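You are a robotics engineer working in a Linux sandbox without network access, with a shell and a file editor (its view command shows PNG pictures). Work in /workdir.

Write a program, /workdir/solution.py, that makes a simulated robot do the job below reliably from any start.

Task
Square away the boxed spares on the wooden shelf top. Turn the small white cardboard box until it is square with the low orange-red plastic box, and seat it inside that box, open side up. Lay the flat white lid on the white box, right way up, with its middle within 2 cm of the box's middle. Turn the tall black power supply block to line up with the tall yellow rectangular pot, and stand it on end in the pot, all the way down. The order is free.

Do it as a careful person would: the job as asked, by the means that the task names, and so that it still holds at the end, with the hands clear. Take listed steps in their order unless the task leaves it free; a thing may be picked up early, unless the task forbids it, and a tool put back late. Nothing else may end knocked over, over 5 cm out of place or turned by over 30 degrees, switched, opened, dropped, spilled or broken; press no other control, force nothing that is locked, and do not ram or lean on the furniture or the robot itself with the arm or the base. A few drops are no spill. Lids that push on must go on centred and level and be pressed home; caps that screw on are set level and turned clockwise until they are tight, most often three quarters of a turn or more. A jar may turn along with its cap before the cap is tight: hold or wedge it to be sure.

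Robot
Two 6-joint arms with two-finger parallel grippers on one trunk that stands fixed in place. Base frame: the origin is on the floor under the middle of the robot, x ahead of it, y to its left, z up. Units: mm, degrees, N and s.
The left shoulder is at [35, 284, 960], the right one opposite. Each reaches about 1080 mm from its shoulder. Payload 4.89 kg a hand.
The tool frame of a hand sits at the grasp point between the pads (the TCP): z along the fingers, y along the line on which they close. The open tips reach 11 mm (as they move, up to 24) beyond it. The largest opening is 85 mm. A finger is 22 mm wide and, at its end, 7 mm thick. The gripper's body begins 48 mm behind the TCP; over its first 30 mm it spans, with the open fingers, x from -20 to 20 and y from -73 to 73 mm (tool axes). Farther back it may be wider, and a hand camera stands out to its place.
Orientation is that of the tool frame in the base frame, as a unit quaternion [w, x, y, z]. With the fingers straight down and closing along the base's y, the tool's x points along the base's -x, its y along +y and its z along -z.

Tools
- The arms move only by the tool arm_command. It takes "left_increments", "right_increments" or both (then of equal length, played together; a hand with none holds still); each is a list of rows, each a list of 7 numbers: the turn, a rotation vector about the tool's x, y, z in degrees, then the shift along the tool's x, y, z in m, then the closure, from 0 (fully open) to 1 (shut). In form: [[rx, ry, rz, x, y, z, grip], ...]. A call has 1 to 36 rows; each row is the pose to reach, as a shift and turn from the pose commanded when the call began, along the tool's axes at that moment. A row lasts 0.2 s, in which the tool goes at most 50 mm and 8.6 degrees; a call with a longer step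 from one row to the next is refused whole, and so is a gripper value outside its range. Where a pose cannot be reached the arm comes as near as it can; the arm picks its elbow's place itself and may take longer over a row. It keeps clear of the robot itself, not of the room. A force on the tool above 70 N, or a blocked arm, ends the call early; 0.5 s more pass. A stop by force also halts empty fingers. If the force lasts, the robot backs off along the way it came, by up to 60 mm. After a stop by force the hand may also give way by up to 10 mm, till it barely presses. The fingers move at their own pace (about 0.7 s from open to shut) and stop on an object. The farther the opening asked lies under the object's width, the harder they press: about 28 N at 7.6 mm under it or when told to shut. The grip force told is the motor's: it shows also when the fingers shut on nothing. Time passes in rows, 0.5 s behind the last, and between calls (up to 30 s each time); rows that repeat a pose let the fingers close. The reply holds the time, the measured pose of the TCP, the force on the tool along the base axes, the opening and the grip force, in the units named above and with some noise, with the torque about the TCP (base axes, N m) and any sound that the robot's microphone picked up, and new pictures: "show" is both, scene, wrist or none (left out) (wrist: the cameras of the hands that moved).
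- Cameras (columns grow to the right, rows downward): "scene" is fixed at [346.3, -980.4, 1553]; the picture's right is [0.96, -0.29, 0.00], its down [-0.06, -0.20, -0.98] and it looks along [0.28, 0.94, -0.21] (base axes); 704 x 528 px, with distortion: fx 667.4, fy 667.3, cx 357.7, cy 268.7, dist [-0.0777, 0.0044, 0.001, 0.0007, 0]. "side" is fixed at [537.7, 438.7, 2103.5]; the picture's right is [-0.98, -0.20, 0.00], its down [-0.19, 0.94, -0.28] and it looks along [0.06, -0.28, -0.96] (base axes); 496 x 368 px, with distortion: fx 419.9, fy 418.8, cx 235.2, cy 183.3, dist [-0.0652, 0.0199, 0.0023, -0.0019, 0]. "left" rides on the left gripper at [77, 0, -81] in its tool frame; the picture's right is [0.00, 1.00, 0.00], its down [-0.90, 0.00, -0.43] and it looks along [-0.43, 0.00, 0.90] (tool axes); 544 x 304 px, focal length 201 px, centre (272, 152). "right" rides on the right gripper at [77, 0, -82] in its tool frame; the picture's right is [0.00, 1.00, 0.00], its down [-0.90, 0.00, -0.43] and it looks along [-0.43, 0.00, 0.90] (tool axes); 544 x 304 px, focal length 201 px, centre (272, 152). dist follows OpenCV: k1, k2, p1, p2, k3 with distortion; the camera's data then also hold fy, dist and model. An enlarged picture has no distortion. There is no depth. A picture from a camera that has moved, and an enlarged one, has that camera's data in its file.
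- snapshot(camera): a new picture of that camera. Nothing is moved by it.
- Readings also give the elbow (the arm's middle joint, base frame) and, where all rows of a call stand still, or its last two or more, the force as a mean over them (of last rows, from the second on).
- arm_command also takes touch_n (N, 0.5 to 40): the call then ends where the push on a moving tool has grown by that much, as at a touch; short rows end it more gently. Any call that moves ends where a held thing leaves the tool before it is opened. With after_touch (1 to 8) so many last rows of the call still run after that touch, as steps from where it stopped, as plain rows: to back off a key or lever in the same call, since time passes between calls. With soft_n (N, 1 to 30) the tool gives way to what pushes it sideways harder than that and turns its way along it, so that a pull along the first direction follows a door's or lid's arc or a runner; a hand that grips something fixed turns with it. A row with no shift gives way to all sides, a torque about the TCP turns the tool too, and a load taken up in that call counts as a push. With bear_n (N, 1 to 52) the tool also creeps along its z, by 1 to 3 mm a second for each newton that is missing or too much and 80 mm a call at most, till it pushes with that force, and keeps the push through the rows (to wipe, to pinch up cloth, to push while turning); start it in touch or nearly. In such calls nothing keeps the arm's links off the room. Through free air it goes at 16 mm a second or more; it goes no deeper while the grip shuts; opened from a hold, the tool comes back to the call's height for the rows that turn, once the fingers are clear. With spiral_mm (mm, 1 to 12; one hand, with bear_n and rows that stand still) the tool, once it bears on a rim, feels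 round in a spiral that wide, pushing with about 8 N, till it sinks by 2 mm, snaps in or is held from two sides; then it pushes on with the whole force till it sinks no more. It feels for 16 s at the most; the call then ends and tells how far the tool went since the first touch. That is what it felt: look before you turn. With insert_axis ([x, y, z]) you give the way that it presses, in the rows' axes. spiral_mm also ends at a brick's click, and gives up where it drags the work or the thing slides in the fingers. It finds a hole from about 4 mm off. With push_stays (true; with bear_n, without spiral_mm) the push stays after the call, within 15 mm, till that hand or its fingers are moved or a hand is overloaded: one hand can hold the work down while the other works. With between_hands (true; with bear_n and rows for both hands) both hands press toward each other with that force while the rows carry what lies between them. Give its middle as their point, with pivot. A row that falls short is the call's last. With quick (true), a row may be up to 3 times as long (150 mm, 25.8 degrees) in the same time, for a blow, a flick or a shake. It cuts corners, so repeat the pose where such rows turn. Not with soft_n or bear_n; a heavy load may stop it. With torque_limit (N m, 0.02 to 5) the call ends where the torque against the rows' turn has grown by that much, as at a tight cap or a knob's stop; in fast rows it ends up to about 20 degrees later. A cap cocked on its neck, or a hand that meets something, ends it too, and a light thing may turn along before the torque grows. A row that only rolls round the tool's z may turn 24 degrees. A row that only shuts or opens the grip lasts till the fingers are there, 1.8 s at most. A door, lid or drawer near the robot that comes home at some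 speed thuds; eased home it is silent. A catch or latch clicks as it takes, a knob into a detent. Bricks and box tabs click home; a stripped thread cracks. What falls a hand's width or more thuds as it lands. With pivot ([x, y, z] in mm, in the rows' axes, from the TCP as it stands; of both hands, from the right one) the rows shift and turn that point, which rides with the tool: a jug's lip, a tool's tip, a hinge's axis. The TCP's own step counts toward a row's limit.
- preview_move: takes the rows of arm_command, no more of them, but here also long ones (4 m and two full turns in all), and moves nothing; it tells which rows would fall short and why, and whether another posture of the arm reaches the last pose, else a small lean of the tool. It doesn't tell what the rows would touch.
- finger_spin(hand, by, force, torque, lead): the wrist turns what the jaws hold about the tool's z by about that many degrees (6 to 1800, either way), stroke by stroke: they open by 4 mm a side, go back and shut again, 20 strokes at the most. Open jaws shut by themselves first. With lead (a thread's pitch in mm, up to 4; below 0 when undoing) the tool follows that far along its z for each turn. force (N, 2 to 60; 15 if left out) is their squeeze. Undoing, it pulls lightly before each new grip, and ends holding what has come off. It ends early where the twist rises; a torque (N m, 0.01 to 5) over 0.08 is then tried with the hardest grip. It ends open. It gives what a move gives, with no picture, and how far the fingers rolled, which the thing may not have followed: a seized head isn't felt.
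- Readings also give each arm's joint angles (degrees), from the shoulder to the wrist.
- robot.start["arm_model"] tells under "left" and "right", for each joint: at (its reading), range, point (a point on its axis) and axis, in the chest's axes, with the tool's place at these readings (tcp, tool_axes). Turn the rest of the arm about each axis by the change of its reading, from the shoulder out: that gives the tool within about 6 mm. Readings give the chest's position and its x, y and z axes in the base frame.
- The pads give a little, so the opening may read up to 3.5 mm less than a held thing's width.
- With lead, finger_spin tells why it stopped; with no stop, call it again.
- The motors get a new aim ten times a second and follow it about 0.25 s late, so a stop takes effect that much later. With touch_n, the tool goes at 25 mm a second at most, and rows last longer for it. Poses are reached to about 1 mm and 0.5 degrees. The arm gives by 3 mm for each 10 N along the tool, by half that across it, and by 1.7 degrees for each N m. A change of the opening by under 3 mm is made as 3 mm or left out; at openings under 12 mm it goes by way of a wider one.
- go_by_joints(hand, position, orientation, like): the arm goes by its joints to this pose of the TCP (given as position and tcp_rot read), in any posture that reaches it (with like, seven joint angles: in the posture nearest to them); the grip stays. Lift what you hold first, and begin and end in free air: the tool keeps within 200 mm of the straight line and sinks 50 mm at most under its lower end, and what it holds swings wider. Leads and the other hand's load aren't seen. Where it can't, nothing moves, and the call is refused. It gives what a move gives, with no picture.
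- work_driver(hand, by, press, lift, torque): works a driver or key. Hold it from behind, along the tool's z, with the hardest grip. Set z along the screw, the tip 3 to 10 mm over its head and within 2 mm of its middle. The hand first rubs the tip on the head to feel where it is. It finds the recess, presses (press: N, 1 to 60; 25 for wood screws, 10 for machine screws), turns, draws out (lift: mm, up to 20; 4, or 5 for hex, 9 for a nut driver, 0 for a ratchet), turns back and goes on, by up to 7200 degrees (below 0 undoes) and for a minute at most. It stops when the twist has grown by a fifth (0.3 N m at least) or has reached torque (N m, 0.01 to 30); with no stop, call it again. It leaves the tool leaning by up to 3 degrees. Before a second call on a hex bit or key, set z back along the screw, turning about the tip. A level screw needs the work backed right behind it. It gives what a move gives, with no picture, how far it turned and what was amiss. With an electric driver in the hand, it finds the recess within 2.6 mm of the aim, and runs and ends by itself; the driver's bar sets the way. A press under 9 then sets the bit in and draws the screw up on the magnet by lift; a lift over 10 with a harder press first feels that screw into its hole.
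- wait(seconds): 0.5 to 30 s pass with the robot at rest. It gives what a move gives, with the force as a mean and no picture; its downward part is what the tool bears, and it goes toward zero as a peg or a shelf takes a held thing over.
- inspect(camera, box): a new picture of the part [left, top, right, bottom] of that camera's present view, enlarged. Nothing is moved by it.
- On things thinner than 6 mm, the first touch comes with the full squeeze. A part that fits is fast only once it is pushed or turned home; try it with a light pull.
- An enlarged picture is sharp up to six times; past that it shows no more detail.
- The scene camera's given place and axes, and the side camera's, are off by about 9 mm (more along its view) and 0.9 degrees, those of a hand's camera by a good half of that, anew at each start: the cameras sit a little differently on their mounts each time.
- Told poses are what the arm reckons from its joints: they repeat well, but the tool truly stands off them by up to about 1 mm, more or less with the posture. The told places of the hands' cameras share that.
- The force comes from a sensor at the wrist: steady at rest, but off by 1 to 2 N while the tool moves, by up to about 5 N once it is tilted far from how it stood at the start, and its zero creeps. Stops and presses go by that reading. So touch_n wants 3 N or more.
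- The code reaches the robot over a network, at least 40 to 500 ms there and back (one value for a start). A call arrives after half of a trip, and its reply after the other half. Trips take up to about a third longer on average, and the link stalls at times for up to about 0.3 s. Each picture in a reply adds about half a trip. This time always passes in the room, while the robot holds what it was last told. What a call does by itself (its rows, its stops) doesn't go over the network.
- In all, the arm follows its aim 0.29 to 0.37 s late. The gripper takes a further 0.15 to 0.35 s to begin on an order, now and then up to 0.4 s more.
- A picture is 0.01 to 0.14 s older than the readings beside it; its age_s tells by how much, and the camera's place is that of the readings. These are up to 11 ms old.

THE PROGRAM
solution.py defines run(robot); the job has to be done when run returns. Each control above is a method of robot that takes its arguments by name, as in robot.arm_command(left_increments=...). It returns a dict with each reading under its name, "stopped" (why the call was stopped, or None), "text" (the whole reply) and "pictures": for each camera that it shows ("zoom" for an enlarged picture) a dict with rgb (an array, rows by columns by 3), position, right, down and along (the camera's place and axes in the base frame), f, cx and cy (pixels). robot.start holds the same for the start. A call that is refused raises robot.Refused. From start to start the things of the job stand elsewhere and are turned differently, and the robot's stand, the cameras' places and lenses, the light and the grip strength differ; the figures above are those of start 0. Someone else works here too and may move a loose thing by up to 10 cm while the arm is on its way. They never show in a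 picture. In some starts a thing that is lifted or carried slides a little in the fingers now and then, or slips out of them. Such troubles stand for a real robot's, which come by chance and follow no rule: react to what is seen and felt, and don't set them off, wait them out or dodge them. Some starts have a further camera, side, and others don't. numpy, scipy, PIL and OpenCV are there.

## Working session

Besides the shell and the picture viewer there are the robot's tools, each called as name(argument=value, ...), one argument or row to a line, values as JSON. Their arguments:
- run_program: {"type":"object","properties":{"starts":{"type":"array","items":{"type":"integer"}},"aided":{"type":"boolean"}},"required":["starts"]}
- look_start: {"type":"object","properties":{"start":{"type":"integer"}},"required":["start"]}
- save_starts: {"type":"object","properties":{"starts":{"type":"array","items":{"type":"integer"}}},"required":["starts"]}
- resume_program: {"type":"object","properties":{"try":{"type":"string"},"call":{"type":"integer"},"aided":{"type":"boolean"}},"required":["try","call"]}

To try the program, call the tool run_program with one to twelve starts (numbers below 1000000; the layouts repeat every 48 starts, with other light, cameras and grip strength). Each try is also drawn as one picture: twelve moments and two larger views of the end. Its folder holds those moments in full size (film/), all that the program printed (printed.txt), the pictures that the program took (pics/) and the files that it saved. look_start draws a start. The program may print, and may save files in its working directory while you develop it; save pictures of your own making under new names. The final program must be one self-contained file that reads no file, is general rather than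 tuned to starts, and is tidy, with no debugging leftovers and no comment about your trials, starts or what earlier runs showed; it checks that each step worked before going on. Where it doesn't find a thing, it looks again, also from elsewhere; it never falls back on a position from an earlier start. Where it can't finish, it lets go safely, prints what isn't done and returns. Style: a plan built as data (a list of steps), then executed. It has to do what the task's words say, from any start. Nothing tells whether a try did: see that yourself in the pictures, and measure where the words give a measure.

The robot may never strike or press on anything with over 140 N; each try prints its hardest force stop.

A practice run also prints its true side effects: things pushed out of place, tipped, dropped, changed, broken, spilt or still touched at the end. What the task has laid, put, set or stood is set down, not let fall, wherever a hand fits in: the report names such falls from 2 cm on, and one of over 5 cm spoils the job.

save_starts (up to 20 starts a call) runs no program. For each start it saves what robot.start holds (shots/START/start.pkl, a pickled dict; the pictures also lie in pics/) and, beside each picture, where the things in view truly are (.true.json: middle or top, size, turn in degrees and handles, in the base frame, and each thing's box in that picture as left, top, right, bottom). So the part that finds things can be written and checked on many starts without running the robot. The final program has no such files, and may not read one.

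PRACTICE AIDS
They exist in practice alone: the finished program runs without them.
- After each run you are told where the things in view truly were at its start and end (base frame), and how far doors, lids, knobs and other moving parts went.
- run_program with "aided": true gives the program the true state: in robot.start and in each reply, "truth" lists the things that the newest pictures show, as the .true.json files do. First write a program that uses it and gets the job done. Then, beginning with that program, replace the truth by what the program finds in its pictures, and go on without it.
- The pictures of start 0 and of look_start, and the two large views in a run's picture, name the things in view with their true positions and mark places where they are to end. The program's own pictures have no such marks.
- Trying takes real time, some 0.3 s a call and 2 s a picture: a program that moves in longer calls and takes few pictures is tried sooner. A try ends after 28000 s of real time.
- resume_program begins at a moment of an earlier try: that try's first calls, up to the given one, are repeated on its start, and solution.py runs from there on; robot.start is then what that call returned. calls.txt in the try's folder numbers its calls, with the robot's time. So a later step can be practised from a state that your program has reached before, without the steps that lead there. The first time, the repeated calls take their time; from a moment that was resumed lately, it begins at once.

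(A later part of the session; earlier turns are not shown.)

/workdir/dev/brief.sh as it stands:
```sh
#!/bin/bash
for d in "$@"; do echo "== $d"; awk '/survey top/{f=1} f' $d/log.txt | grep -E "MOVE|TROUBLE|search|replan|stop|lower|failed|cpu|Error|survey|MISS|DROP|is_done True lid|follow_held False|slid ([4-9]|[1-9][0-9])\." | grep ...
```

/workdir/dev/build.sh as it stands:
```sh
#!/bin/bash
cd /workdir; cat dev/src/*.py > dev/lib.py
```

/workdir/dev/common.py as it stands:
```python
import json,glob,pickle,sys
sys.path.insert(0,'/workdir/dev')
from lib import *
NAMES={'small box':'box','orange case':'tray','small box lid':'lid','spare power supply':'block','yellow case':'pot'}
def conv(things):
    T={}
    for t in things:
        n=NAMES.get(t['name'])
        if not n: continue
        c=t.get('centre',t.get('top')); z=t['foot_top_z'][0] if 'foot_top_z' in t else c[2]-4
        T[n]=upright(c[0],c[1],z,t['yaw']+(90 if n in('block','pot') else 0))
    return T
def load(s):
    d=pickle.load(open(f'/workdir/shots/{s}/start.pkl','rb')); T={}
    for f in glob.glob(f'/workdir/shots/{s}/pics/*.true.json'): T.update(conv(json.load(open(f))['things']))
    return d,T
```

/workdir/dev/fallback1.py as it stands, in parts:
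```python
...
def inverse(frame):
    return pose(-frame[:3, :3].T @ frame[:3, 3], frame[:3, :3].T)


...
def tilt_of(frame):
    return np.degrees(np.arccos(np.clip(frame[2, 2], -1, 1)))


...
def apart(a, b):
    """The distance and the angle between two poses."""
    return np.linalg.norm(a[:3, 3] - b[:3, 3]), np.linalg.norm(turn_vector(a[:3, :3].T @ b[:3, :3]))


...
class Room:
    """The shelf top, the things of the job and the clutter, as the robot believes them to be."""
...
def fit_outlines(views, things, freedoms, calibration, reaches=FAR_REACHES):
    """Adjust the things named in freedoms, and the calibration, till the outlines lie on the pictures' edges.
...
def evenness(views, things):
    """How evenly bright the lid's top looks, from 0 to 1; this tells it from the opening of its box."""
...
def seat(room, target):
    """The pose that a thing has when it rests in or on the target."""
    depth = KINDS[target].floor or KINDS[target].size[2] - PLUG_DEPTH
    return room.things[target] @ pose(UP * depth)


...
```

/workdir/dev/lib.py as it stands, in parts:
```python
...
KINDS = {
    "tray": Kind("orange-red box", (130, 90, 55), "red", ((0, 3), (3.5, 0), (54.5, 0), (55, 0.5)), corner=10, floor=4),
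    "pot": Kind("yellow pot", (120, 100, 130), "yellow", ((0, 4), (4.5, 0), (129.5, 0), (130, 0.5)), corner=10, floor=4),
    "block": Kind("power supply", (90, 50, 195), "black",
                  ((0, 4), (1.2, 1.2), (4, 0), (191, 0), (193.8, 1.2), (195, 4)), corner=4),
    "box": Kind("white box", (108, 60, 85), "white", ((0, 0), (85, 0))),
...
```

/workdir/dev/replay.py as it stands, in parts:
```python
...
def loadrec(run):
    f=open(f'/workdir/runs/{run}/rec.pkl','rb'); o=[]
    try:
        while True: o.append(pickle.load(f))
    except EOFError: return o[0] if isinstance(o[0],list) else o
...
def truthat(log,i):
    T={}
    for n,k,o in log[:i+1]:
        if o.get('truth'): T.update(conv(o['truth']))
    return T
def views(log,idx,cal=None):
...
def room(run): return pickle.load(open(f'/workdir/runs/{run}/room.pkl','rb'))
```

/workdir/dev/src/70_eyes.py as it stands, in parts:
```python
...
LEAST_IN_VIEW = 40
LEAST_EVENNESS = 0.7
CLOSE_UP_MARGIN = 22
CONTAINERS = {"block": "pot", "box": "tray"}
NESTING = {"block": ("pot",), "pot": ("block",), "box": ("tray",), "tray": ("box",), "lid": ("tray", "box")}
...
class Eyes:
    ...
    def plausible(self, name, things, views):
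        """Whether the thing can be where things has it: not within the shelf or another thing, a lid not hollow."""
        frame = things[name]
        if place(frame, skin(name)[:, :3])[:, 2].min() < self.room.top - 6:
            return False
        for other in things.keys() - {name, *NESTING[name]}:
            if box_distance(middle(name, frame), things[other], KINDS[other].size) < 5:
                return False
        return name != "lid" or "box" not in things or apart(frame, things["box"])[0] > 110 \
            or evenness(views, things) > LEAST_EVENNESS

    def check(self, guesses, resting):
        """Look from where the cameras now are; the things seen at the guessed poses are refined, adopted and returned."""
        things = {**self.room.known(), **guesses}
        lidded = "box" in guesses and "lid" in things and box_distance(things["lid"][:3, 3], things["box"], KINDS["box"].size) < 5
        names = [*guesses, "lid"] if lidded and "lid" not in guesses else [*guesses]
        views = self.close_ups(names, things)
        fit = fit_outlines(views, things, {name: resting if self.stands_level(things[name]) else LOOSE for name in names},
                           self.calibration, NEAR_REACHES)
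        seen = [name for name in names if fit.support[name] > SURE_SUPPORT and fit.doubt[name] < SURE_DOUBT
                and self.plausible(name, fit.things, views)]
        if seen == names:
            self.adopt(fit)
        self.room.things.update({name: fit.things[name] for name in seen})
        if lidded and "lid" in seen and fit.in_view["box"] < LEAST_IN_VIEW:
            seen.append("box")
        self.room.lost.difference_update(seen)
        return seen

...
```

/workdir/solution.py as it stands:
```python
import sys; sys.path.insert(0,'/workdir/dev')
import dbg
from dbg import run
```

View /workdir/runs/019_start2/film.png

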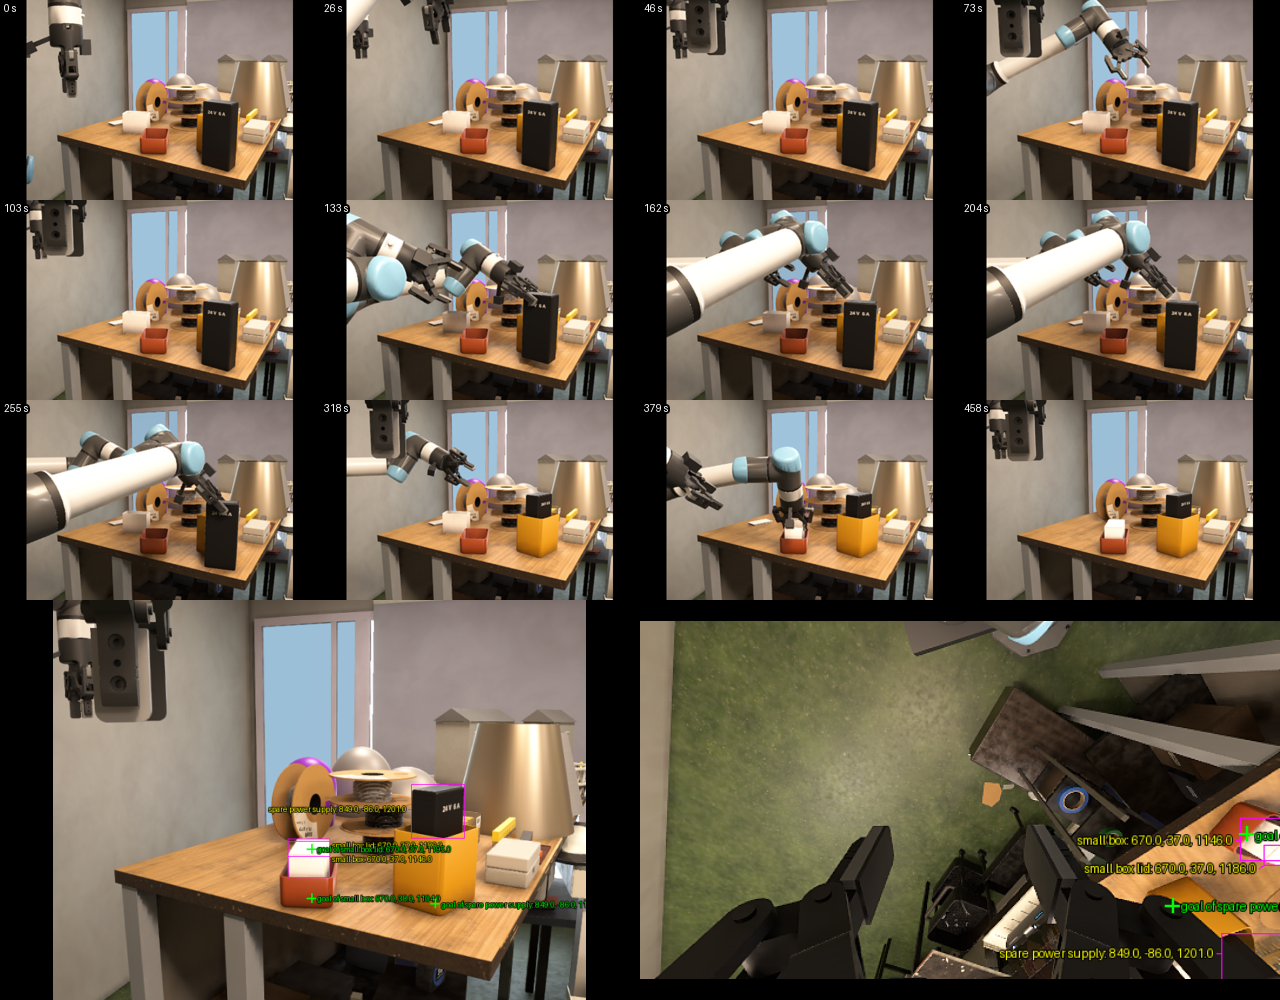

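```bash
cd /workdir/dev && cat > t_ev.py <<'E'
import sys,re
from replay import *
for run in sys.argv[1:]:
    log=loadrec(run); things,cl,top,cal=room(run)
    L=open(f'/workdir/runs/{run}/log.txt').read().splitlines()
    for l in L:
        m=re.match(r'#(\d+) check ok (\w+) (box|lid)',l)
        if not m: continue
        i=int(m.group(1)); T=truthat(log,i)
        if not {'box','lid'}<=set(T) or ' box ' not in l: continue
        v=views(log,range(i-len(m.group(2))+1,i+1),cal)
        r=Room(); r.things=dict(T); on=apart(T['lid'],seat(r,'box'))[0]<10
        th={**T,'lid':seat(r,'box')}
        f=fit_outlines(v,th,{'lid':LOOSE,'box':RESTING},cal,NEAR_REACHES)
        o=inverse(seat(r,'box'))@f.things['lid']
        print(run,i,m.group(2),'LID ' if on else 'open','ev %.2f'%evenness(v,f.things),'s %.2f'%f.support['lid'],'dz %.1f'%o[2,3],'dz rel %.1f'%((f.things['lid']-f.things['box'])[2,3]-77))
    del log
E
python t_ev.py 017_start18 017_start27 018_start28 018_start29 018_start30 018_start32 018_start33 018_start34 018_start35 2>&1 | sort -k4,4 -k6,6
```

```text
018_start34 300 lrsd LID  ev 0.83 s 0.90 dz -0.1 dz rel 0.1
018_start34 312 lrsd LID  ev 0.83 s 0.91 dz -0.1 dz rel 0.2
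018_start34 308 lrsd LID  ev 0.84 s 0.90 dz 0.2 dz rel 0.4
018_start35 233 lrsd LID  ev 0.85 s 0.88 dz 0.6 dz rel 0.6
018_start35 241 lrsd LID  ev 0.85 s 0.89 dz 0.7 dz rel 0.6
018_start35 245 lrsd LID  ev 0.85 s 0.89 dz 0.6 dz rel 0.5
018_start30 228 lrsd LID  ev 0.86 s 0.90 dz 0.5 dz rel 0.4
018_start30 235 lrsd LID  ev 0.87 s 0.90 dz 0.6 dz rel 0.4
018_start30 239 lrsd LID  ev 0.87 s 0.90 dz 0.5 dz rel 0.4
018_start33 237 lrsd LID  ev 0.87 s 0.92 dz -0.4 dz rel -0.5
018_start33 249 lrsd LID  ev 0.87 s 0.92 dz -0.3 dz rel -0.4
018_start33 245 lrsd LID  ev 0.88 s 0.92 dz -0.4 dz rel -0.5
017_start27 230 lrsd LID  ev 0.89 s 0.89 dz 0.5 dz rel 0.4
017_start27 222 lrsd LID  ev 0.90 s 0.90 dz 0.5 dz rel 0.4
017_start27 234 lrsd LID  ev 0.90 s 0.90 dz 0.5 dz rel 0.4
018_start28 225 lrsd LID  ev 0.90 s 0.91 dz -0.2 dz rel -0.3
018_start32 238 lrsd LID  ev 0.90 s 0.87 dz 0.5 dz rel 0.7
018_start32 246 lrsd LID  ev 0.90 s 0.88 dz 0.6 dz rel 0.7
018_start32 250 lrsd LID  ev 0.90 s 0.87 dz 0.5 dz rel 0.7
018_start28 237 lrsd LID  ev 0.91 s 0.89 dz -0.1 dz rel -0.3
018_start28 233 lrsd LID  ev 0.92 s 0.87 dz -0.0 dz rel -0.2
018_start29 306 lrsd LID  ev 0.93 s 0.92 dz 0.9 dz rel 0.8
018_start29 318 lrsd LID  ev 0.93 s 0.91 dz 0.9 dz rel 0.8
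017_start18 257 lrsd LID  ev 0.94 s 0.87 dz 0.2 dz rel 0.2
018_start29 314 lrsd LID  ev 0.94 s 0.92 dz 1.0 dz rel 0.9
017_start18 245 lrsd LID  ev 0.95 s 0.87 dz 0.2 dz rel 0.2
017_start18 253 lrsd LID  ev 0.95 s 0.87 dz 0.3 dz rel 0.2
017_start27 118 lrsd open ev 0.31 s 0.72 dz -2.2 dz rel -2.2
017_start18 133 lrsd open ev 0.33 s 0.61 dz -2.6 dz rel -2.5
017_start27 106 lrsdd open ev 0.40 s 0.76 dz -2.0 dz rel -2.0
017_start27 185 lrssdd open ev 0.40 s 0.77 dz -2.3 dz rel -2.3
018_start34 238 lrsd open ev 0.40 s 0.76 dz -2.2 dz rel -2.2
018_start34 243 lrsdd open ev 0.40 s 0.58 dz -2.6 dz rel -2.5
017_start27 179 lrsd open ev 0.41 s 0.79 dz -2.5 dz rel -2.5
018_start33 144 lrsd open ev 0.43 s 0.82 dz -2.6 dz rel -2.6
018_start33 113 lrssd open ev 0.44 s 0.75 dz -2.6 dz rel -2.6
018_start34 172 lsdd open ev 0.46 s 0.67 dz -2.3 dz rel -2.3
017_start27 113 lrsd open ev 0.47 s 0.76 dz -2.3 dz rel -2.3
018_start29 217 lrsd open ev 0.50 s 0.90 dz -2.4 dz rel -2.5
018_start29 223 lrrsdd open ev 0.52 s 0.88 dz -2.3 dz rel -2.4
018_start35 112 lrsd open ev 0.53 s 0.67 dz -2.2 dz rel -2.4
018_start32 164 lrsd open ev 0.54 s 0.92 dz -2.5 dz rel -2.5
017_start18 128 lrsd open ev 0.55 s 0.69 dz -2.2 dz rel -2.2
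017_start18 195 lrsd open ev 0.57 s 0.81 dz -2.7 dz rel -2.8
017_start18 201 lrrsdd open ev 0.57 s 0.79 dz -2.7 dz rel -2.8
018_start32 171 llrssdd open ev 0.57 s 0.83 dz -2.3 dz rel -2.3
017_start18 121 lrssdd open ev 0.59 s 0.62 dz -0.7 dz rel -0.7
018_start30 178 lrsd open ev 0.59 s 0.83 dz -2.3 dz rel -2.5
018_start30 184 lrssdd open ev 0.59 s 0.82 dz -2.1 dz rel -2.2
018_start32 112 lrsd open ev 0.59 s 0.83 dz -2.5 dz rel -2.5
018_start34 179 lrsd open ev 0.59 s 0.66 dz -2.3 dz rel -2.3
018_start28 169 lrsdd open ev 0.60 s 0.57 dz -2.5 dz rel -2.6
018_start33 151 lrsd open ev 0.60 s 0.67 dz -2.4 dz rel -2.4
018_start28 164 lrsd open ev 0.62 s 0.59 dz -2.5 dz rel -2.5
018_start32 117 lrsd open ev 0.62 s 0.78 dz -2.2 dz rel -2.4
018_start35 174 lrsdd open ev 0.62 s 0.81 dz -2.6 dz rel -2.6
018_start33 190 lrsd open ev 0.63 s 0.56 dz -1.6 dz rel -1.6
018_start28 107 lrsd open ev 0.64 s 0.71 dz -2.2 dz rel -2.3
018_start33 195 lrsdd open ev 0.64 s 0.59 dz -2.1 dz rel -2.0
018_start35 169 lrsd open ev 0.64 s 0.78 dz -2.3 dz rel -2.4
018_start29 152 lrsdd open ev 0.65 s 0.83 dz -0.6 dz rel -0.6
018_start33 156 lrsd open ev 0.67 s 0.79 dz -2.7 dz rel -2.8
018_start29 160 lrsd open ev 0.68 s 0.70 dz -2.4 dz rel -2.6
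018_start30 120 lrsd open ev 0.68 s 0.78 dz -2.4 dz rel -2.5
018_start30 127 lrsd open ev 0.69 s 0.73 dz -2.0 dz rel -2.2
018_start28 100 lrsdd open ev 0.73 s 0.58 dz -1.8 dz rel -1.9
018_start32 105 lrssd open ev 0.74 s 0.58 dz -2.7 dz rel -2.6
018_start29 165 lrsd open ev 0.75 s 0.69 dz -1.5 dz rel -1.6
018_start35 117 lrsd open ev 0.77 s 0.69 dz -2.1 dz rel -2.3
018_start35 105 lssdd open ev 0.83 s 0.74 dz -1.9 dz rel -1.9
018_start30 132 lrsd open ev 0.87 s 0.00 dz 0.1 dz rel -0.0
018_start28 112 lrsd open ev 1.00 s 0.52 dz -1.7 dz rel -1.7
018_start34 184 lrsd open ev 1.00 s 0.59 dz -2.2 dz rel -2.2
```

```bash
cd /workdir && python - <<'E'
p='dev/src/70_eyes.py'; s=open(p).read()
old=s[s.index('        return name != "lid" or "box" not in things'):s.index('    def check(')]
new='''        if name != "lid" or "box" not in things or apart(frame, things["box"])[0] > 110:
            return True
        on_rim = tilt_of(frame) < 4 and abs((frame - things["box"])[2, 3] - RIM_AS_LID) < 1.5
        return not on_rim and evenness(views, things) > LEAST_EVENNESS

'''
s=s.replace(old,new)
s=s.replace('LEAST_EVENNESS = 0.7\n','LEAST_EVENNESS = 0.7\nRIM_AS_LID = KINDS["box"].size[2] - KINDS["lid"].size[2]\n')
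s=s.replace('''"""Whether the thing can be where things has it: not within the shelf or another thing, a lid not hollow."""''','''"""Whether the thing can be where things has it: not within the shelf or another thing, nor a bare rim for a lid."""''')
open(p,'w').write(s)
E
dev/build.sh; rm -rf runs/018*/pics runs/017*/pics
```

```text
(no output)
```

run_program(
  starts=[2,50,66,53,59,61,68],
  aided=true,
)

```text
start 2: the program ran to its end; ended at 413 s after 321 calls; force stops 0; side effects: none; picture: runs/020_start2/film.png
truly, at the start (base frame, mm): small box middle [689.0, 263.0, 1142.0], turned -39.0 degrees; orange case top [670.0, 38.0, 1104.0], turned 58.0 degrees; small box lid middle [666.0, 425.0, 1105.0], turned 15.0 degrees; spare power supply middle [769.0, -188.0, 1197.0], turned -156.0 degrees; yellow case top [849.0, -86.0, 1104.0], turned -71.0 degrees; plastic box middle [670.0, 38.0, 1127.0], turned 58.0 degrees
truly, at the end (base frame, mm): small box middle [670.0, 37.0, 1146.0], turned 58.0 degrees; orange case top [670.0, 38.0, 1104.0], turned 58.0 degrees; small box lid middle [670.0, 37.0, 1186.0], turned 57.0 degrees; spare power supply middle [851.0, -84.0, 1201.0], turned -72.0 degrees; yellow case top [849.0, -86.0, 1104.0], turned -71.0 degrees
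stand the power supply in the yellow pot: the power supply has slid too far in the fingers

start 50: the program ran to its end; ended at 340 s after 285 calls; force stops 0; side effects: none; picture: runs/020_start50/film.png
truly, at the start (base frame, mm): small box middle [689.0, 263.0, 1142.0], turned -39.0 degrees; orange case top [670.0, 37.0, 1104.0], turned 58.0 degrees; small box lid middle [666.0, 424.0, 1105.0], turned 15.0 degrees; spare power supply middle [769.0, -188.0, 1197.0], turned -156.0 degrees; yellow case top [849.0, -86.0, 1104.0], turned -71.0 degrees; plastic box middle [670.0, 37.0, 1127.0], turned 58.0 degrees
truly, at the end (base frame, mm): small box middle [670.0, 38.0, 1146.0], turned 58.0 degrees; orange case top [670.0, 38.0, 1104.0], turned 58.0 degrees; small box lid middle [670.0, 38.0, 1186.0], turned 58.0 degrees; spare power supply middle [850.0, -86.0, 1201.0], turned -72.0 degrees; yellow case top [848.0, -86.0, 1104.0], turned -71.0 degrees

start 66: the program ran to its end; ended at 288 s after 334 calls; force stops 0; side effects: none; picture: runs/020_start66/film.png
truly, at the start (base frame, mm): small box middle [566.0, 222.0, 1142.0], turned 158.0 degrees; orange case top [726.0, 191.0, 1104.0], turned 45.0 degrees; small box lid middle [620.0, 366.0, 1105.0], turned 15.0 degrees; spare power supply middle [882.0, -57.0, 1197.0], turned 59.0 degrees; yellow case top [785.0, 54.0, 1104.0], turned -58.0 degrees; plastic box middle [726.0, 191.0, 1127.0], turned 45.0 degrees
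truly, at the end (base frame, mm): small box middle [726.0, 190.0, 1146.0], turned -135.0 degrees; orange case top [726.0, 190.0, 1104.0], turned 45.0 degrees; small box lid middle [726.0, 191.0, 1186.0], turned 45.0 degrees; spare power supply middle [785.0, 55.0, 1201.0], turned 121.0 degrees; yellow case top [785.0, 54.0, 1104.0], turned -58.0 degrees
stand the power supply in the yellow pot: the power supply has slid too far in the fingers

start 53: the program ran to its end; ended at 281 s after 251 calls; force stops 0; side effects: none; picture: runs/020_start53/film.png
truly, at the start (base frame, mm): small box middle [595.0, 197.0, 1142.0], turned -55.0 degrees; orange case top [758.0, 76.0, 1104.0], turned -122.0 degrees; small box lid middle [605.0, 358.0, 1105.0], turned 15.0 degrees; spare power supply middle [829.0, -122.0, 1197.0], turned -55.0 degrees; yellow case top [910.0, -3.0, 1104.0], turned -45.0 degrees
truly, at the end (base frame, mm): small box middle [757.0, 77.0, 1146.0], turned -122.0 degrees; orange case top [758.0, 76.0, 1104.0], turned -122.0 degrees; small box lid middle [757.0, 76.0, 1186.0], turned 58.0 degrees; spare power supply middle [908.0, -2.0, 1201.0], turned -45.0 degrees; yellow case top [910.0, -3.0, 1104.0], turned -45.0 degrees

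start 59: the program ran to its end; ended at 251 s after 226 calls; force stops 0; side effects: none; picture: runs/020_start59/film.png
truly, at the start (base frame, mm): small box middle [448.0, -399.0, 1142.0], turned 111.0 degrees; orange case top [426.0, -567.0, 1104.0], turned 33.0 degrees; small box lid middle [605.0, -211.0, 1105.0], turned -30.0 degrees; spare power supply middle [465.0, -692.0, 1197.0], turned 90.0 degrees; yellow case top [591.0, -695.0, 1104.0], turned -90.0 degrees; plastic box middle [426.0, -567.0, 1127.0], turned 33.0 degrees
truly, at the end (base frame, mm): small box middle [426.0, -566.0, 1146.0], turned 32.0 degrees; orange case top [426.0, -567.0, 1104.0], turned 33.0 degrees; small box lid middle [426.0, -566.0, 1186.0], turned -148.0 degrees; spare power supply middle [591.0, -695.0, 1201.0], turned 90.0 degrees; yellow case top [591.0, -695.0, 1104.0], turned -90.0 degrees; plastic box middle [426.0, -567.0, 1127.0], turned 33.0 degrees; storage pot middle [591.0, -695.0, 1165.0], turned -90.0 degrees

start 61: the program ran to its end; ended at 349 s after 292 calls; force stops 0; side effects: none; picture: runs/020_start61/film.png
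truly, at the start (base frame, mm): small box middle [553.0, 232.0, 1142.0], turned -176.0 degrees; orange case top [716.0, 133.0, 1104.0], turned -36.0 degrees; small box lid middle [637.0, 462.0, 1105.0], turned 15.0 degrees; spare power supply middle [774.0, -98.0, 1197.0], turned -45.0 degrees; yellow case top [874.0, 32.0, 1104.0], turned -45.0 degrees; insulating tape middle [754.0, -89.0, 909.0], turned -45.0 degrees
truly, at the end (base frame, mm): small box middle [715.0, 133.0, 1146.0], turned 144.0 degrees; orange case top [715.0, 133.0, 1104.0], turned -36.0 degrees; small box lid middle [715.0, 133.0, 1186.0], turned -37.0 degrees; spare power supply middle [874.0, 31.0, 1201.0], turned -45.0 degrees; yellow case top [874.0, 32.0, 1104.0], turned -45.0 degrees
seat the white box in the orange-red box: the white box is not seen where it was

start 68: the program ran to its end; ended at 306 s after 260 calls; force stops 0; side effects: none; picture: runs/020_start68/film.png
truly, at the start (base frame, mm): small box middle [578.0, 212.0, 1142.0], turned 76.0 degrees; orange case top [721.0, 79.0, 1104.0], turned 180.0 degrees; small box lid middle [598.0, 477.0, 1105.0], turned 15.0 degrees; spare power supply middle [822.0, -109.0, 1197.0], turned -102.0 degrees; yellow case top [910.0, 68.0, 1104.0], turned -45.0 degrees; plastic box middle [721.0, 79.0, 1127.0], turned 180.0 degrees
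truly, at the end (base frame, mm): small box middle [720.0, 79.0, 1146.0], turned -1.0 degrees; orange case top [721.0, 79.0, 1104.0], turned 180.0 degrees; small box lid middle [721.0, 78.0, 1186.0], turned -1.0 degrees; spare power supply middle [909.0, 69.0, 1201.0], turned -45.0 degrees; yellow case top [909.0, 68.0, 1104.0], turned -45.0 degrees
```

```bash
cd /workdir && W=200 dev/brief.sh runs/020_start*; rm -rf runs/020*/pics
```

```text
== runs/020_start2
#47 survey top 1099.7 t=92.1
MOVE block None l t60 b18 z183 l0 h22 e43 c4.2 allow 0
#76 lower [-0.4  0.4  0.7]
MOVE block pot r t45 b0 z183 l6 h159 e18 c7.2 allow 0
#103 follow_held True lrsd block s0.80/260.0 d0.9(-0.6 1.4 -0.4) pot s0.93/315.0 d0.7(-0.7 1.3 -1.3) -> (-0.6 1.4 -0.4) slid 22.7 0.4
#103 carry TROUBLE the power supply has slid too far in the fingers
#104 replan r t45 b0 z206 l0 h22 e40 c7.2
#112 lower [ 0.1  0.6 -0.1]
MOVE block pot r t45 b0 z183 l6 h159 e18 c7.2 allow 0
#174 follow_held True lrsd block s0.85/119.0 d1.9(-0.1 1.0 -0.7) pot s0.92/272.0 d0.6(-0.9 1.1 -1.3) -> (-0.1 1.0 -0.7) slid 5.0 0.8
#174 lower [-0.6  0.7  7.1]
MOVE box tray l t35 b0 z79 l0 h79 e26 c2.5 allow 0
#250 lower [-0.  -0.6  0.6]
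MOVE lid box l t25 b2 z24 l0 h36 e30 c3.4 allow 0
#300 lower [-0.  -0.4  3.1]
#307 is_done True lid true [0. 0. 0.] y-1 t0 seen [ 0.5 -0.3  0.2] t0.3
#319 is_done True lid true [0. 0. 0.] y-1 t0 seen [ 0.2 -0.2  0. ] t0.4
cpu 29 pics 220 rss 298
== runs/020_start50
#46 survey top 1099.7 t=85.9
MOVE block None l t60 b18 z183 l0 h22 e43 c4.2 allow 0
#76 lower [-0.4 -0.1  0.4]
MOVE block pot r t45 b0 z183 l6 h159 e18 c7.1 allow 0
#135 lower [ 0.2 -0.   1.9]
MOVE box tray l t35 b0 z79 l0 h79 e25 c2.7 allow 0
#204 lower [-0.2  0.3  0.5]
MOVE lid box l t35 b2 z24 l0 h36 e31 c4.4 allow 0
#264 lower [-0.1 -0.2  4. ]
#271 is_done True lid true [0. 0. 0.] y0 t0 seen [-0.8  0.1  0.1] t0.3
#283 is_done True lid true [0. 0. 0.] y0 t0 seen [-0.9  0.2 -0.2] t0.4
cpu 30 pics 197 rss 298
== runs/020_start53
#48 survey top 1099.5 t=84.7
MOVE block pot r t85 b20 z164 l0 h154 e34 c5.8 allow 0
#114 follow_held True lrsd block s0.29/158.0 d2.5(11.0 10.1 3.5) pot s0.77/249.0 d0.7(-0.7 -0.3 -1.4) -> (0.4 -0.9 -0.7) slid 5.3 0.4
#114 lower [-1.3  0.   6.6]
MOVE box tray r t-60 b30 z76 l0 h79 e17 c7.3 allow 0
#150 follow_held True lrsd box s0.95/289.0 d0.7(0.1 0.7 0.6) tray s0.90/129.0 d0.6(-0.3 1.1 1.2) -> (0.1 0.7 0.6) slid 4.0 8.2
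#150 replan r t-69 b33 z79 l0 h79 e17 c7.3
#177 lower [ 0.   0.3 -0.4]
MOVE lid box r t40 b4 z24 l0 h36 e25 c5.3 allow 0
#230 lower [-0.1  0.4  3.1]
#237 is_done True lid true [0.8 0.5 0. ] y0 t0 seen [-0.5 -0.5  0. ] t0.7
#249 is_done True lid true [0.8 0.5 0. ] y0 t0 seen [-0.6 -0.6 -0.1] t0.8
cpu 26 pics 175 rss 297
== runs/020_start59
#32 survey top 1100.5 t=59.4
MOVE block pot r t-25 b0 z177 l0 h154 e38 c2.0 allow 0
#76 lower [0.3 0.  1.6]
MOVE box tray r t0 b0 z76 l0 h79 e84 c0.9 allow 0
#150 lower [ 0.   0.2 -0.2]
MOVE lid box r t-45 b6 z24 l0 h36 e74 c5.5 allow 0
#208 lower [ 0.  -0.2  3.9]
#214 is_done True lid true [0. 0. 0.] y0 t0 seen [ 0.3 -0.7  0.4] t1.0
#224 is_done True lid true [0. 0. 0.] y0 t0 seen [ 0.4 -0.9  0.4] t1.0
cpu 24 pics 153 rss 267
== runs/020_start61
#48 survey top 1100.0 t=88.3
MOVE block pot r t85 b20 z164 l0 h154 e42 c5.9 allow 0
#112 lower [ 0.2 -0.5  1.9]
MOVE box tray l t10 b0 z78 l0 h79 e39 c1.2 allow 0
#131 check MISS {'box'} lrsd box s0.02/285.0 d1.7(-77.6 -58.3 1.6)
#131 approach TROUBLE the white box is not seen where it was
#140 check MISS {'box'} lrsdd box s0.05/311.0 d2.3(-82.3 -58.1 1.6) tray s0.96/310.0 d0.7(-0.3 -0.9 2.0)
#146 check MISS {'box'} lrsd box s0.06/392.0 d2.0(-78.3 -66.1 1.6)
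#150 search box 0.85 (1.1 -0.6 0.7)
MOVE box tray l t10 b0 z78 l0 h79 e39 c1.1 allow 0
#223 follow_held True lrsd box s0.89/120.0 d0.9(1.6 -0.7 0.2) tray s0.86/183.0 d0.6(1.8 -0.7 1.0) -> (1.6 -0.7 0.2) slid 4.7 0.2
#223 lower [-0.8  0.   5.4]
MOVE lid box l t5 b2 z22 l0 h36 e36 c2.0 allow 0
#271 lower [-0.3 -0.7  2.3]
#278 is_done True lid true [0. 0. 0.] y-1 t0 seen [-0.  -0.2  0.1] t0.3
#290 is_done True lid true [0. 0. 0.] y-1 t0 seen [ 0.  -0.2 -0.1] t0.4
cpu 25 pics 205 rss 306
== runs/020_start66
#46 survey top 1100.1 t=76.7
MOVE block pot r t60 b18 z183 l0 h154 e16 c16.4 allow 0
#76 follow_held True llrsd block s0.86/377.0 d0.8(0.1 -0.2 -0.8) pot s0.95/302.0 d0.6(-0.5 0.3 -1.5) -> (0.1 -0.2 -0.8) slid 32.4 0.9
#76 carry TROUBLE the power supply has slid too far in the fingers
#78 replan r t60 b11 z214 l0 h22 e16 c16.4
#107 lower [-0.2 -0.1 -0.7]
MOVE block pot r t60 b18 z183 l0 h154 e25 c6.8 allow 0
#150 follow_held True lrssd block s0.91/320.0 d0.8(-0.3 -0.7 -0.1) pot s0.94/276.0 d0.7(-0.4 0.3 -1.2) -> (-0.3 -0.7 -0.1) slid 6.7 0.8
#150 replan r t61 b19 z190 l0 h154 e38 c6.8
#176 lower [-0.5 -0.2  1.3]
MOVE box tray l t10 b0 z78 l0 h79 e34 c1.1 allow 0
#261 follow_held True lrsd box s0.84/102.0 d1.0(0.7 1.0 -0.1) tray s0.81/174.0 d0.6(0.1 0.6 0.6) -> (0.7 1.0 -0.1) slid 10.6 0.2
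#261 lower [ 0.2  0.2 10.4]
MOVE lid box l t5 b2 z22 l0 h36 e35 c1.4 allow 0
#315 lower [-0.3 -0.1  3.2]
#321 is_done True lid true [-0.7 -0.7  0. ] y0 t0 seen [0.  0.1 0.2] t0.2
#332 is_done True lid true [-0.7 -0.7  0. ] y0 t0 seen [ 0.2  0.1 -0.2] t0.2
cpu 26 pics 236 rss 290
== runs/020_start68
#51 survey top 1099.7 t=88.6
MOVE block pot r t85 b20 z164 l6 h159 e30 c7.7 allow 0
#106 lower [-0.3 -0.4  1.6]
MOVE box tray l t15 b0 z78 l0 h79 e39 c1.3 allow 0
#175 lower [-0.2 -0.1 -0.8]
MOVE lid box l t10 b4 z23 l0 h36 e34 c2.2 allow 0
#239 lower [0.2 0.1 5. ]
#246 is_done True lid true [ 1. -1.  0.] y0 t0 seen [-0.1 -0.2 -0. ] t0.2
#258 is_done True lid true [ 1. -1.  0.] y0 t0 seen [-0.2 -0.2 -0.1] t0.3
cpu 23 pics 183 rss 311
```

```bash
cd /workdir && printf "import sys; sys.path.insert(0,'/workdir/dev')\nimport dbg\ndbg.DROPS=('lid',2,('box','lid'),(25,125)); dbg.SEED=1\nfrom dbg import run\n" > solution.py
```

```text
(no output)
```

run_program(
  starts=[0,3,7,12,14,30,32],
  aided=true,
)

```text
start 0: the program ran to its end; ended at 443 s after 366 calls; force stops 0; side effects: none; picture: runs/021_start0/film.png
truly, at the start (base frame, mm): small box middle [670.0, 294.0, 1142.0], turned -82.0 degrees; orange case top [737.0, 154.0, 1104.0], turned 50.0 degrees; small box lid middle [665.0, 497.0, 1105.0], turned 15.0 degrees; spare power supply middle [756.0, -70.0, 1197.0], turned -130.0 degrees
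truly, at the end (base frame, mm): small box middle [738.0, 154.0, 1146.0], turned -130.0 degrees; orange case top [738.0, 154.0, 1104.0], turned 50.0 degrees; small box lid middle [739.0, 153.0, 1194.0], turned 50.0 degrees; spare power supply middle [756.0, -70.0, 1197.0], turned -130.0 degrees; yellow case top [910.0, 68.0, 1104.0], turned -45.0 degrees
lay the lid on the white box: dropped
lay the lid on the white box: the left hand did not get there: stopped in row 15 (left hand): the force on the tool changed by as much as was asked; the commanded pose now lies on the row's line, as far along as the tool got
lay the lid on the white box: the left hand did not get there: stopped in row 15 (left hand): the force on the tool changed by as much as was asked; the commanded pose now lies on the row's line, as far along as the tool got
lay the lid on the white box: dropped
lay the lid on the white box: the white lid has slid too far in the fingers
lay the lid on the white box: the white lid is not seen where it was

start 3: the program ran to its end; ended at 317 s after 275 calls; force stops 0; side effects: none; picture: runs/021_start3/film.png
truly, at the start (base frame, mm): small box middle [624.0, 118.0, 1142.0], turned 46.0 degrees; orange case top [734.0, 66.0, 1104.0], turned -41.0 degrees; small box lid middle [562.0, 357.0, 1105.0], turned 15.0 degrees; spare power supply middle [784.0, -70.0, 1197.0], turned -114.0 degrees; yellow case top [910.0, -3.0, 1104.0], turned -45.0 degrees
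truly, at the end (base frame, mm): small box middle [734.0, 65.0, 1146.0], turned -41.0 degrees; orange case top [734.0, 66.0, 1104.0], turned -41.0 degrees; small box lid middle [734.0, 65.0, 1186.0], turned 138.0 degrees; spare power supply middle [784.0, -70.0, 1197.0], turned -114.0 degrees; yellow case top [910.0, -3.0, 1104.0], turned -45.0 degrees
lay the lid on the white box: dropped
lay the lid on the white box: dropped
lay the lid on the white box: the white lid is not seen where it was

start 7: the program ran to its end; ended at 331 s after 265 calls; force stops 0; side effects: none; picture: runs/021_start7/film.png
truly, at the start (base frame, mm): small box middle [608.0, 89.0, 1142.0], turned -80.0 degrees; orange case top [767.0, 25.0, 1104.0], turned -33.0 degrees; small box lid middle [655.0, 287.0, 1105.0], turned 15.0 degrees; spare power supply middle [785.0, -165.0, 1197.0], turned 11.0 degrees; yellow case top [915.0, -115.0, 1104.0], turned 131.0 degrees
truly, at the end (base frame, mm): small box middle [766.0, 27.0, 1146.0], turned -33.0 degrees; orange case top [767.0, 25.0, 1104.0], turned -33.0 degrees; small box lid middle [766.0, 27.0, 1186.0], turned -33.0 degrees; spare power supply middle [785.0, -165.0, 1197.0], turned 11.0 degrees; yellow case top [915.0, -115.0, 1104.0], turned 131.0 degrees
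lay the lid on the white box: dropped
lay the lid on the white box: the white lid is not seen where it was
lay the lid on the white box: dropped

start 12: the program ran to its end; ended at 2022 s after 1402 calls; force stops 0; side effects: white box lid was dropped, not set down; picture: runs/021_start12/film.png
truly, at the start (base frame, mm): small box middle [513.0, -318.0, 1142.0], turned -108.0 degrees; orange case top [565.0, -531.0, 1104.0], turned -14.0 degrees; small box lid middle [690.0, -182.0, 1105.0], turned -30.0 degrees; spare power supply middle [419.0, -715.0, 1197.0], turned -18.0 degrees; yellow case top [546.0, -675.0, 1104.0], turned -6.0 degrees; plastic box middle [565.0, -531.0, 1127.0], turned -14.0 degrees
truly, at the end (base frame, mm): small box middle [566.0, -531.0, 1146.0], turned 165.0 degrees; orange case top [565.0, -531.0, 1104.0], turned -14.0 degrees; small box lid middle [583.0, -445.0, 1105.0], turned -10.0 degrees; spare power supply middle [419.0, -715.0, 1197.0], turned -18.0 degrees; yellow case top [546.0, -675.0, 1104.0], turned -6.0 degrees; plastic box middle [565.0, -531.0, 1127.0], turned -14.0 degrees; storage pot middle [546.0, -675.0, 1165.0], turned -6.0 degrees
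lay the lid on the white box: the white lid is not seen where it was
lay the lid on the white box: dropped
the right hand did not get there: stopped in row 15 (left hand): the arm was blocked (arm near the other arm); the commanded pose is now the measured one
lay the lid on the white box: cannot find the white lid
the right hand did not get there: it fell short
lay the lid on the white box: cannot find the white lid
lay the lid on the white box: cannot find the white lid
lay the lid on the white box: cannot find the white lid
lay the lid on the white box: cannot find the white lid
the right hand did not get there: stopped in row 13 (right hand): the arm was blocked (arm near the robot's body); the commanded pose is now the measured one
lay the lid on the white box: cannot find the white lid
lay the lid on the white box: cannot find the white lid
lay the lid on the white box: cannot find the white lid
lay the lid on the white box: cannot find the white lid
lay the lid on the white box: cannot find the white lid
lay the lid on the white box: cannot find the white lid
lay the lid on the white box: cannot find the white lid
the right hand did not get there: it fell short
lay the lid on the white box: cannot find the white lid
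lay the lid on the white box: cannot find the white lid
lay the lid on the white box: cannot find the white lid
lay the lid on the white box: cannot find the white lid
Not done: lay the lid on the white box.

start 14: the program ran to its end; ended at 416 s after 314 calls; force stops 0; side effects: none; picture: runs/021_start14/film.png
truly, at the start (base frame, mm): small box middle [645.0, 187.0, 1142.0], turned 30.0 degrees; orange case top [774.0, 133.0, 1104.0], turned 129.0 degrees; small box lid middle [637.0, 448.0, 1105.0], turned 15.0 degrees; spare power supply middle [734.0, -7.0, 1197.0], turned -160.0 degrees; yellow case top [929.0, -2.0, 1104.0], turned 42.0 degrees
truly, at the end (base frame, mm): small box middle [774.0, 132.0, 1146.0], turned -51.0 degrees; orange case top [774.0, 133.0, 1104.0], turned 129.0 degrees; small box lid middle [774.0, 132.0, 1186.0], turned 130.0 degrees; spare power supply middle [734.0, -7.0, 1197.0], turned -160.0 degrees; yellow case top [929.0, -2.0, 1104.0], turned 42.0 degrees
lay the lid on the white box: dropped
lay the lid on the white box: dropped
lay the lid on the white box: the white lid is not seen where it was
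lay the lid on the white box: the white lid is not seen where it was
lay the lid on the white box: the white lid is not seen where it was

start 30: the program ran to its end; ended at 1283 s after 476 calls; force stops 0; side effects: none; picture: runs/021_start30/film.png
truly, at the start (base frame, mm): small box middle [791.0, 89.0, 1142.0], turned -25.0 degrees; orange case top [800.0, -46.0, 1104.0], turned 9.0 degrees; small box lid middle [820.0, 229.0, 1105.0], turned -30.0 degrees; spare power supply middle [659.0, -39.0, 1197.0], turned -170.0 degrees; yellow case top [746.0, -228.0, 1104.0], turned 132.0 degrees
truly, at the end (base frame, mm): small box middle [790.0, 121.0, 1142.0], turned -41.0 degrees; orange case top [800.0, -46.0, 1104.0], turned 9.0 degrees; small box lid middle [820.0, 229.0, 1105.0], turned -30.0 degrees; spare power supply middle [659.0, -39.0, 1197.0], turned -170.0 degrees; yellow case top [746.0, -228.0, 1104.0], turned 132.0 degrees
Not done: seat the white box in the orange-red box.
Not done: lay the lid on the white box.

start 32: the program ran to its end; ended at 1457 s after 1495 calls; force stops 0; side effects: white box lid was dropped, not set down; picture: runs/021_start32/film.png
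truly, at the start (base frame, mm): small box middle [543.0, -346.0, 1142.0], turned 126.0 degrees; orange case top [509.0, -534.0, 1104.0], turned -26.0 degrees; small box lid middle [690.0, -162.0, 1105.0], turned -30.0 degrees; spare power supply middle [425.0, -715.0, 1197.0], turned -144.0 degrees; yellow case top [591.0, -695.0, 1104.0], turned -90.0 degrees; plastic box middle [509.0, -534.0, 1127.0], turned -26.0 degrees
truly, at the end (base frame, mm): small box middle [509.0, -535.0, 1146.0], turned 154.0 degrees; orange case top [509.0, -534.0, 1104.0], turned -26.0 degrees; small box lid middle [501.0, -445.0, 1105.0], turned -25.0 degrees; spare power supply middle [425.0, -715.0, 1197.0], turned -144.0 degrees; yellow case top [591.0, -695.0, 1104.0], turned -90.0 degrees; plastic box middle [509.0, -534.0, 1127.0], turned -26.0 degrees; storage pot middle [591.0, -695.0, 1165.0], turned -90.0 degrees
lay the lid on the white box: dropped
the right hand did not get there: it fell short
lay the lid on the white box: cannot find the white lid
lay the lid on the white box: cannot find the white lid
lay the lid on the white box: cannot find the white lid
the right hand did not get there: stopped in row 17 (left hand): the arm was blocked (arm near the other arm); the commanded pose is now the measured one
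lay the lid on the white box: cannot find the white lid
no free way for the right hand
lay the lid on the white box: cannot find the white lid
lay the lid on the white box: the white lid is not seen where it was
lay the lid on the white box: cannot find the white lid
lay the lid on the white box: cannot find the white lid
lay the lid on the white box: cannot find the white lid
the right hand did not get there: stopped in row 21 (left hand): the arm was blocked (arm near the other arm); the commanded pose is now the measured one
lay the lid on the white box: cannot find the white lid
lay the lid on the white box: cannot find the white lid
lay the lid on the white box: cannot find the white lid
lay the lid on the white box: cannot find the white lid
lay the lid on the white box: cannot find the white lid
lay the lid on the white box: cannot find the white lid
lay the lid on the white box: cannot find the white lid
lay the lid on the white box: cannot find the white lid
Not done: lay the lid on the white box.
```

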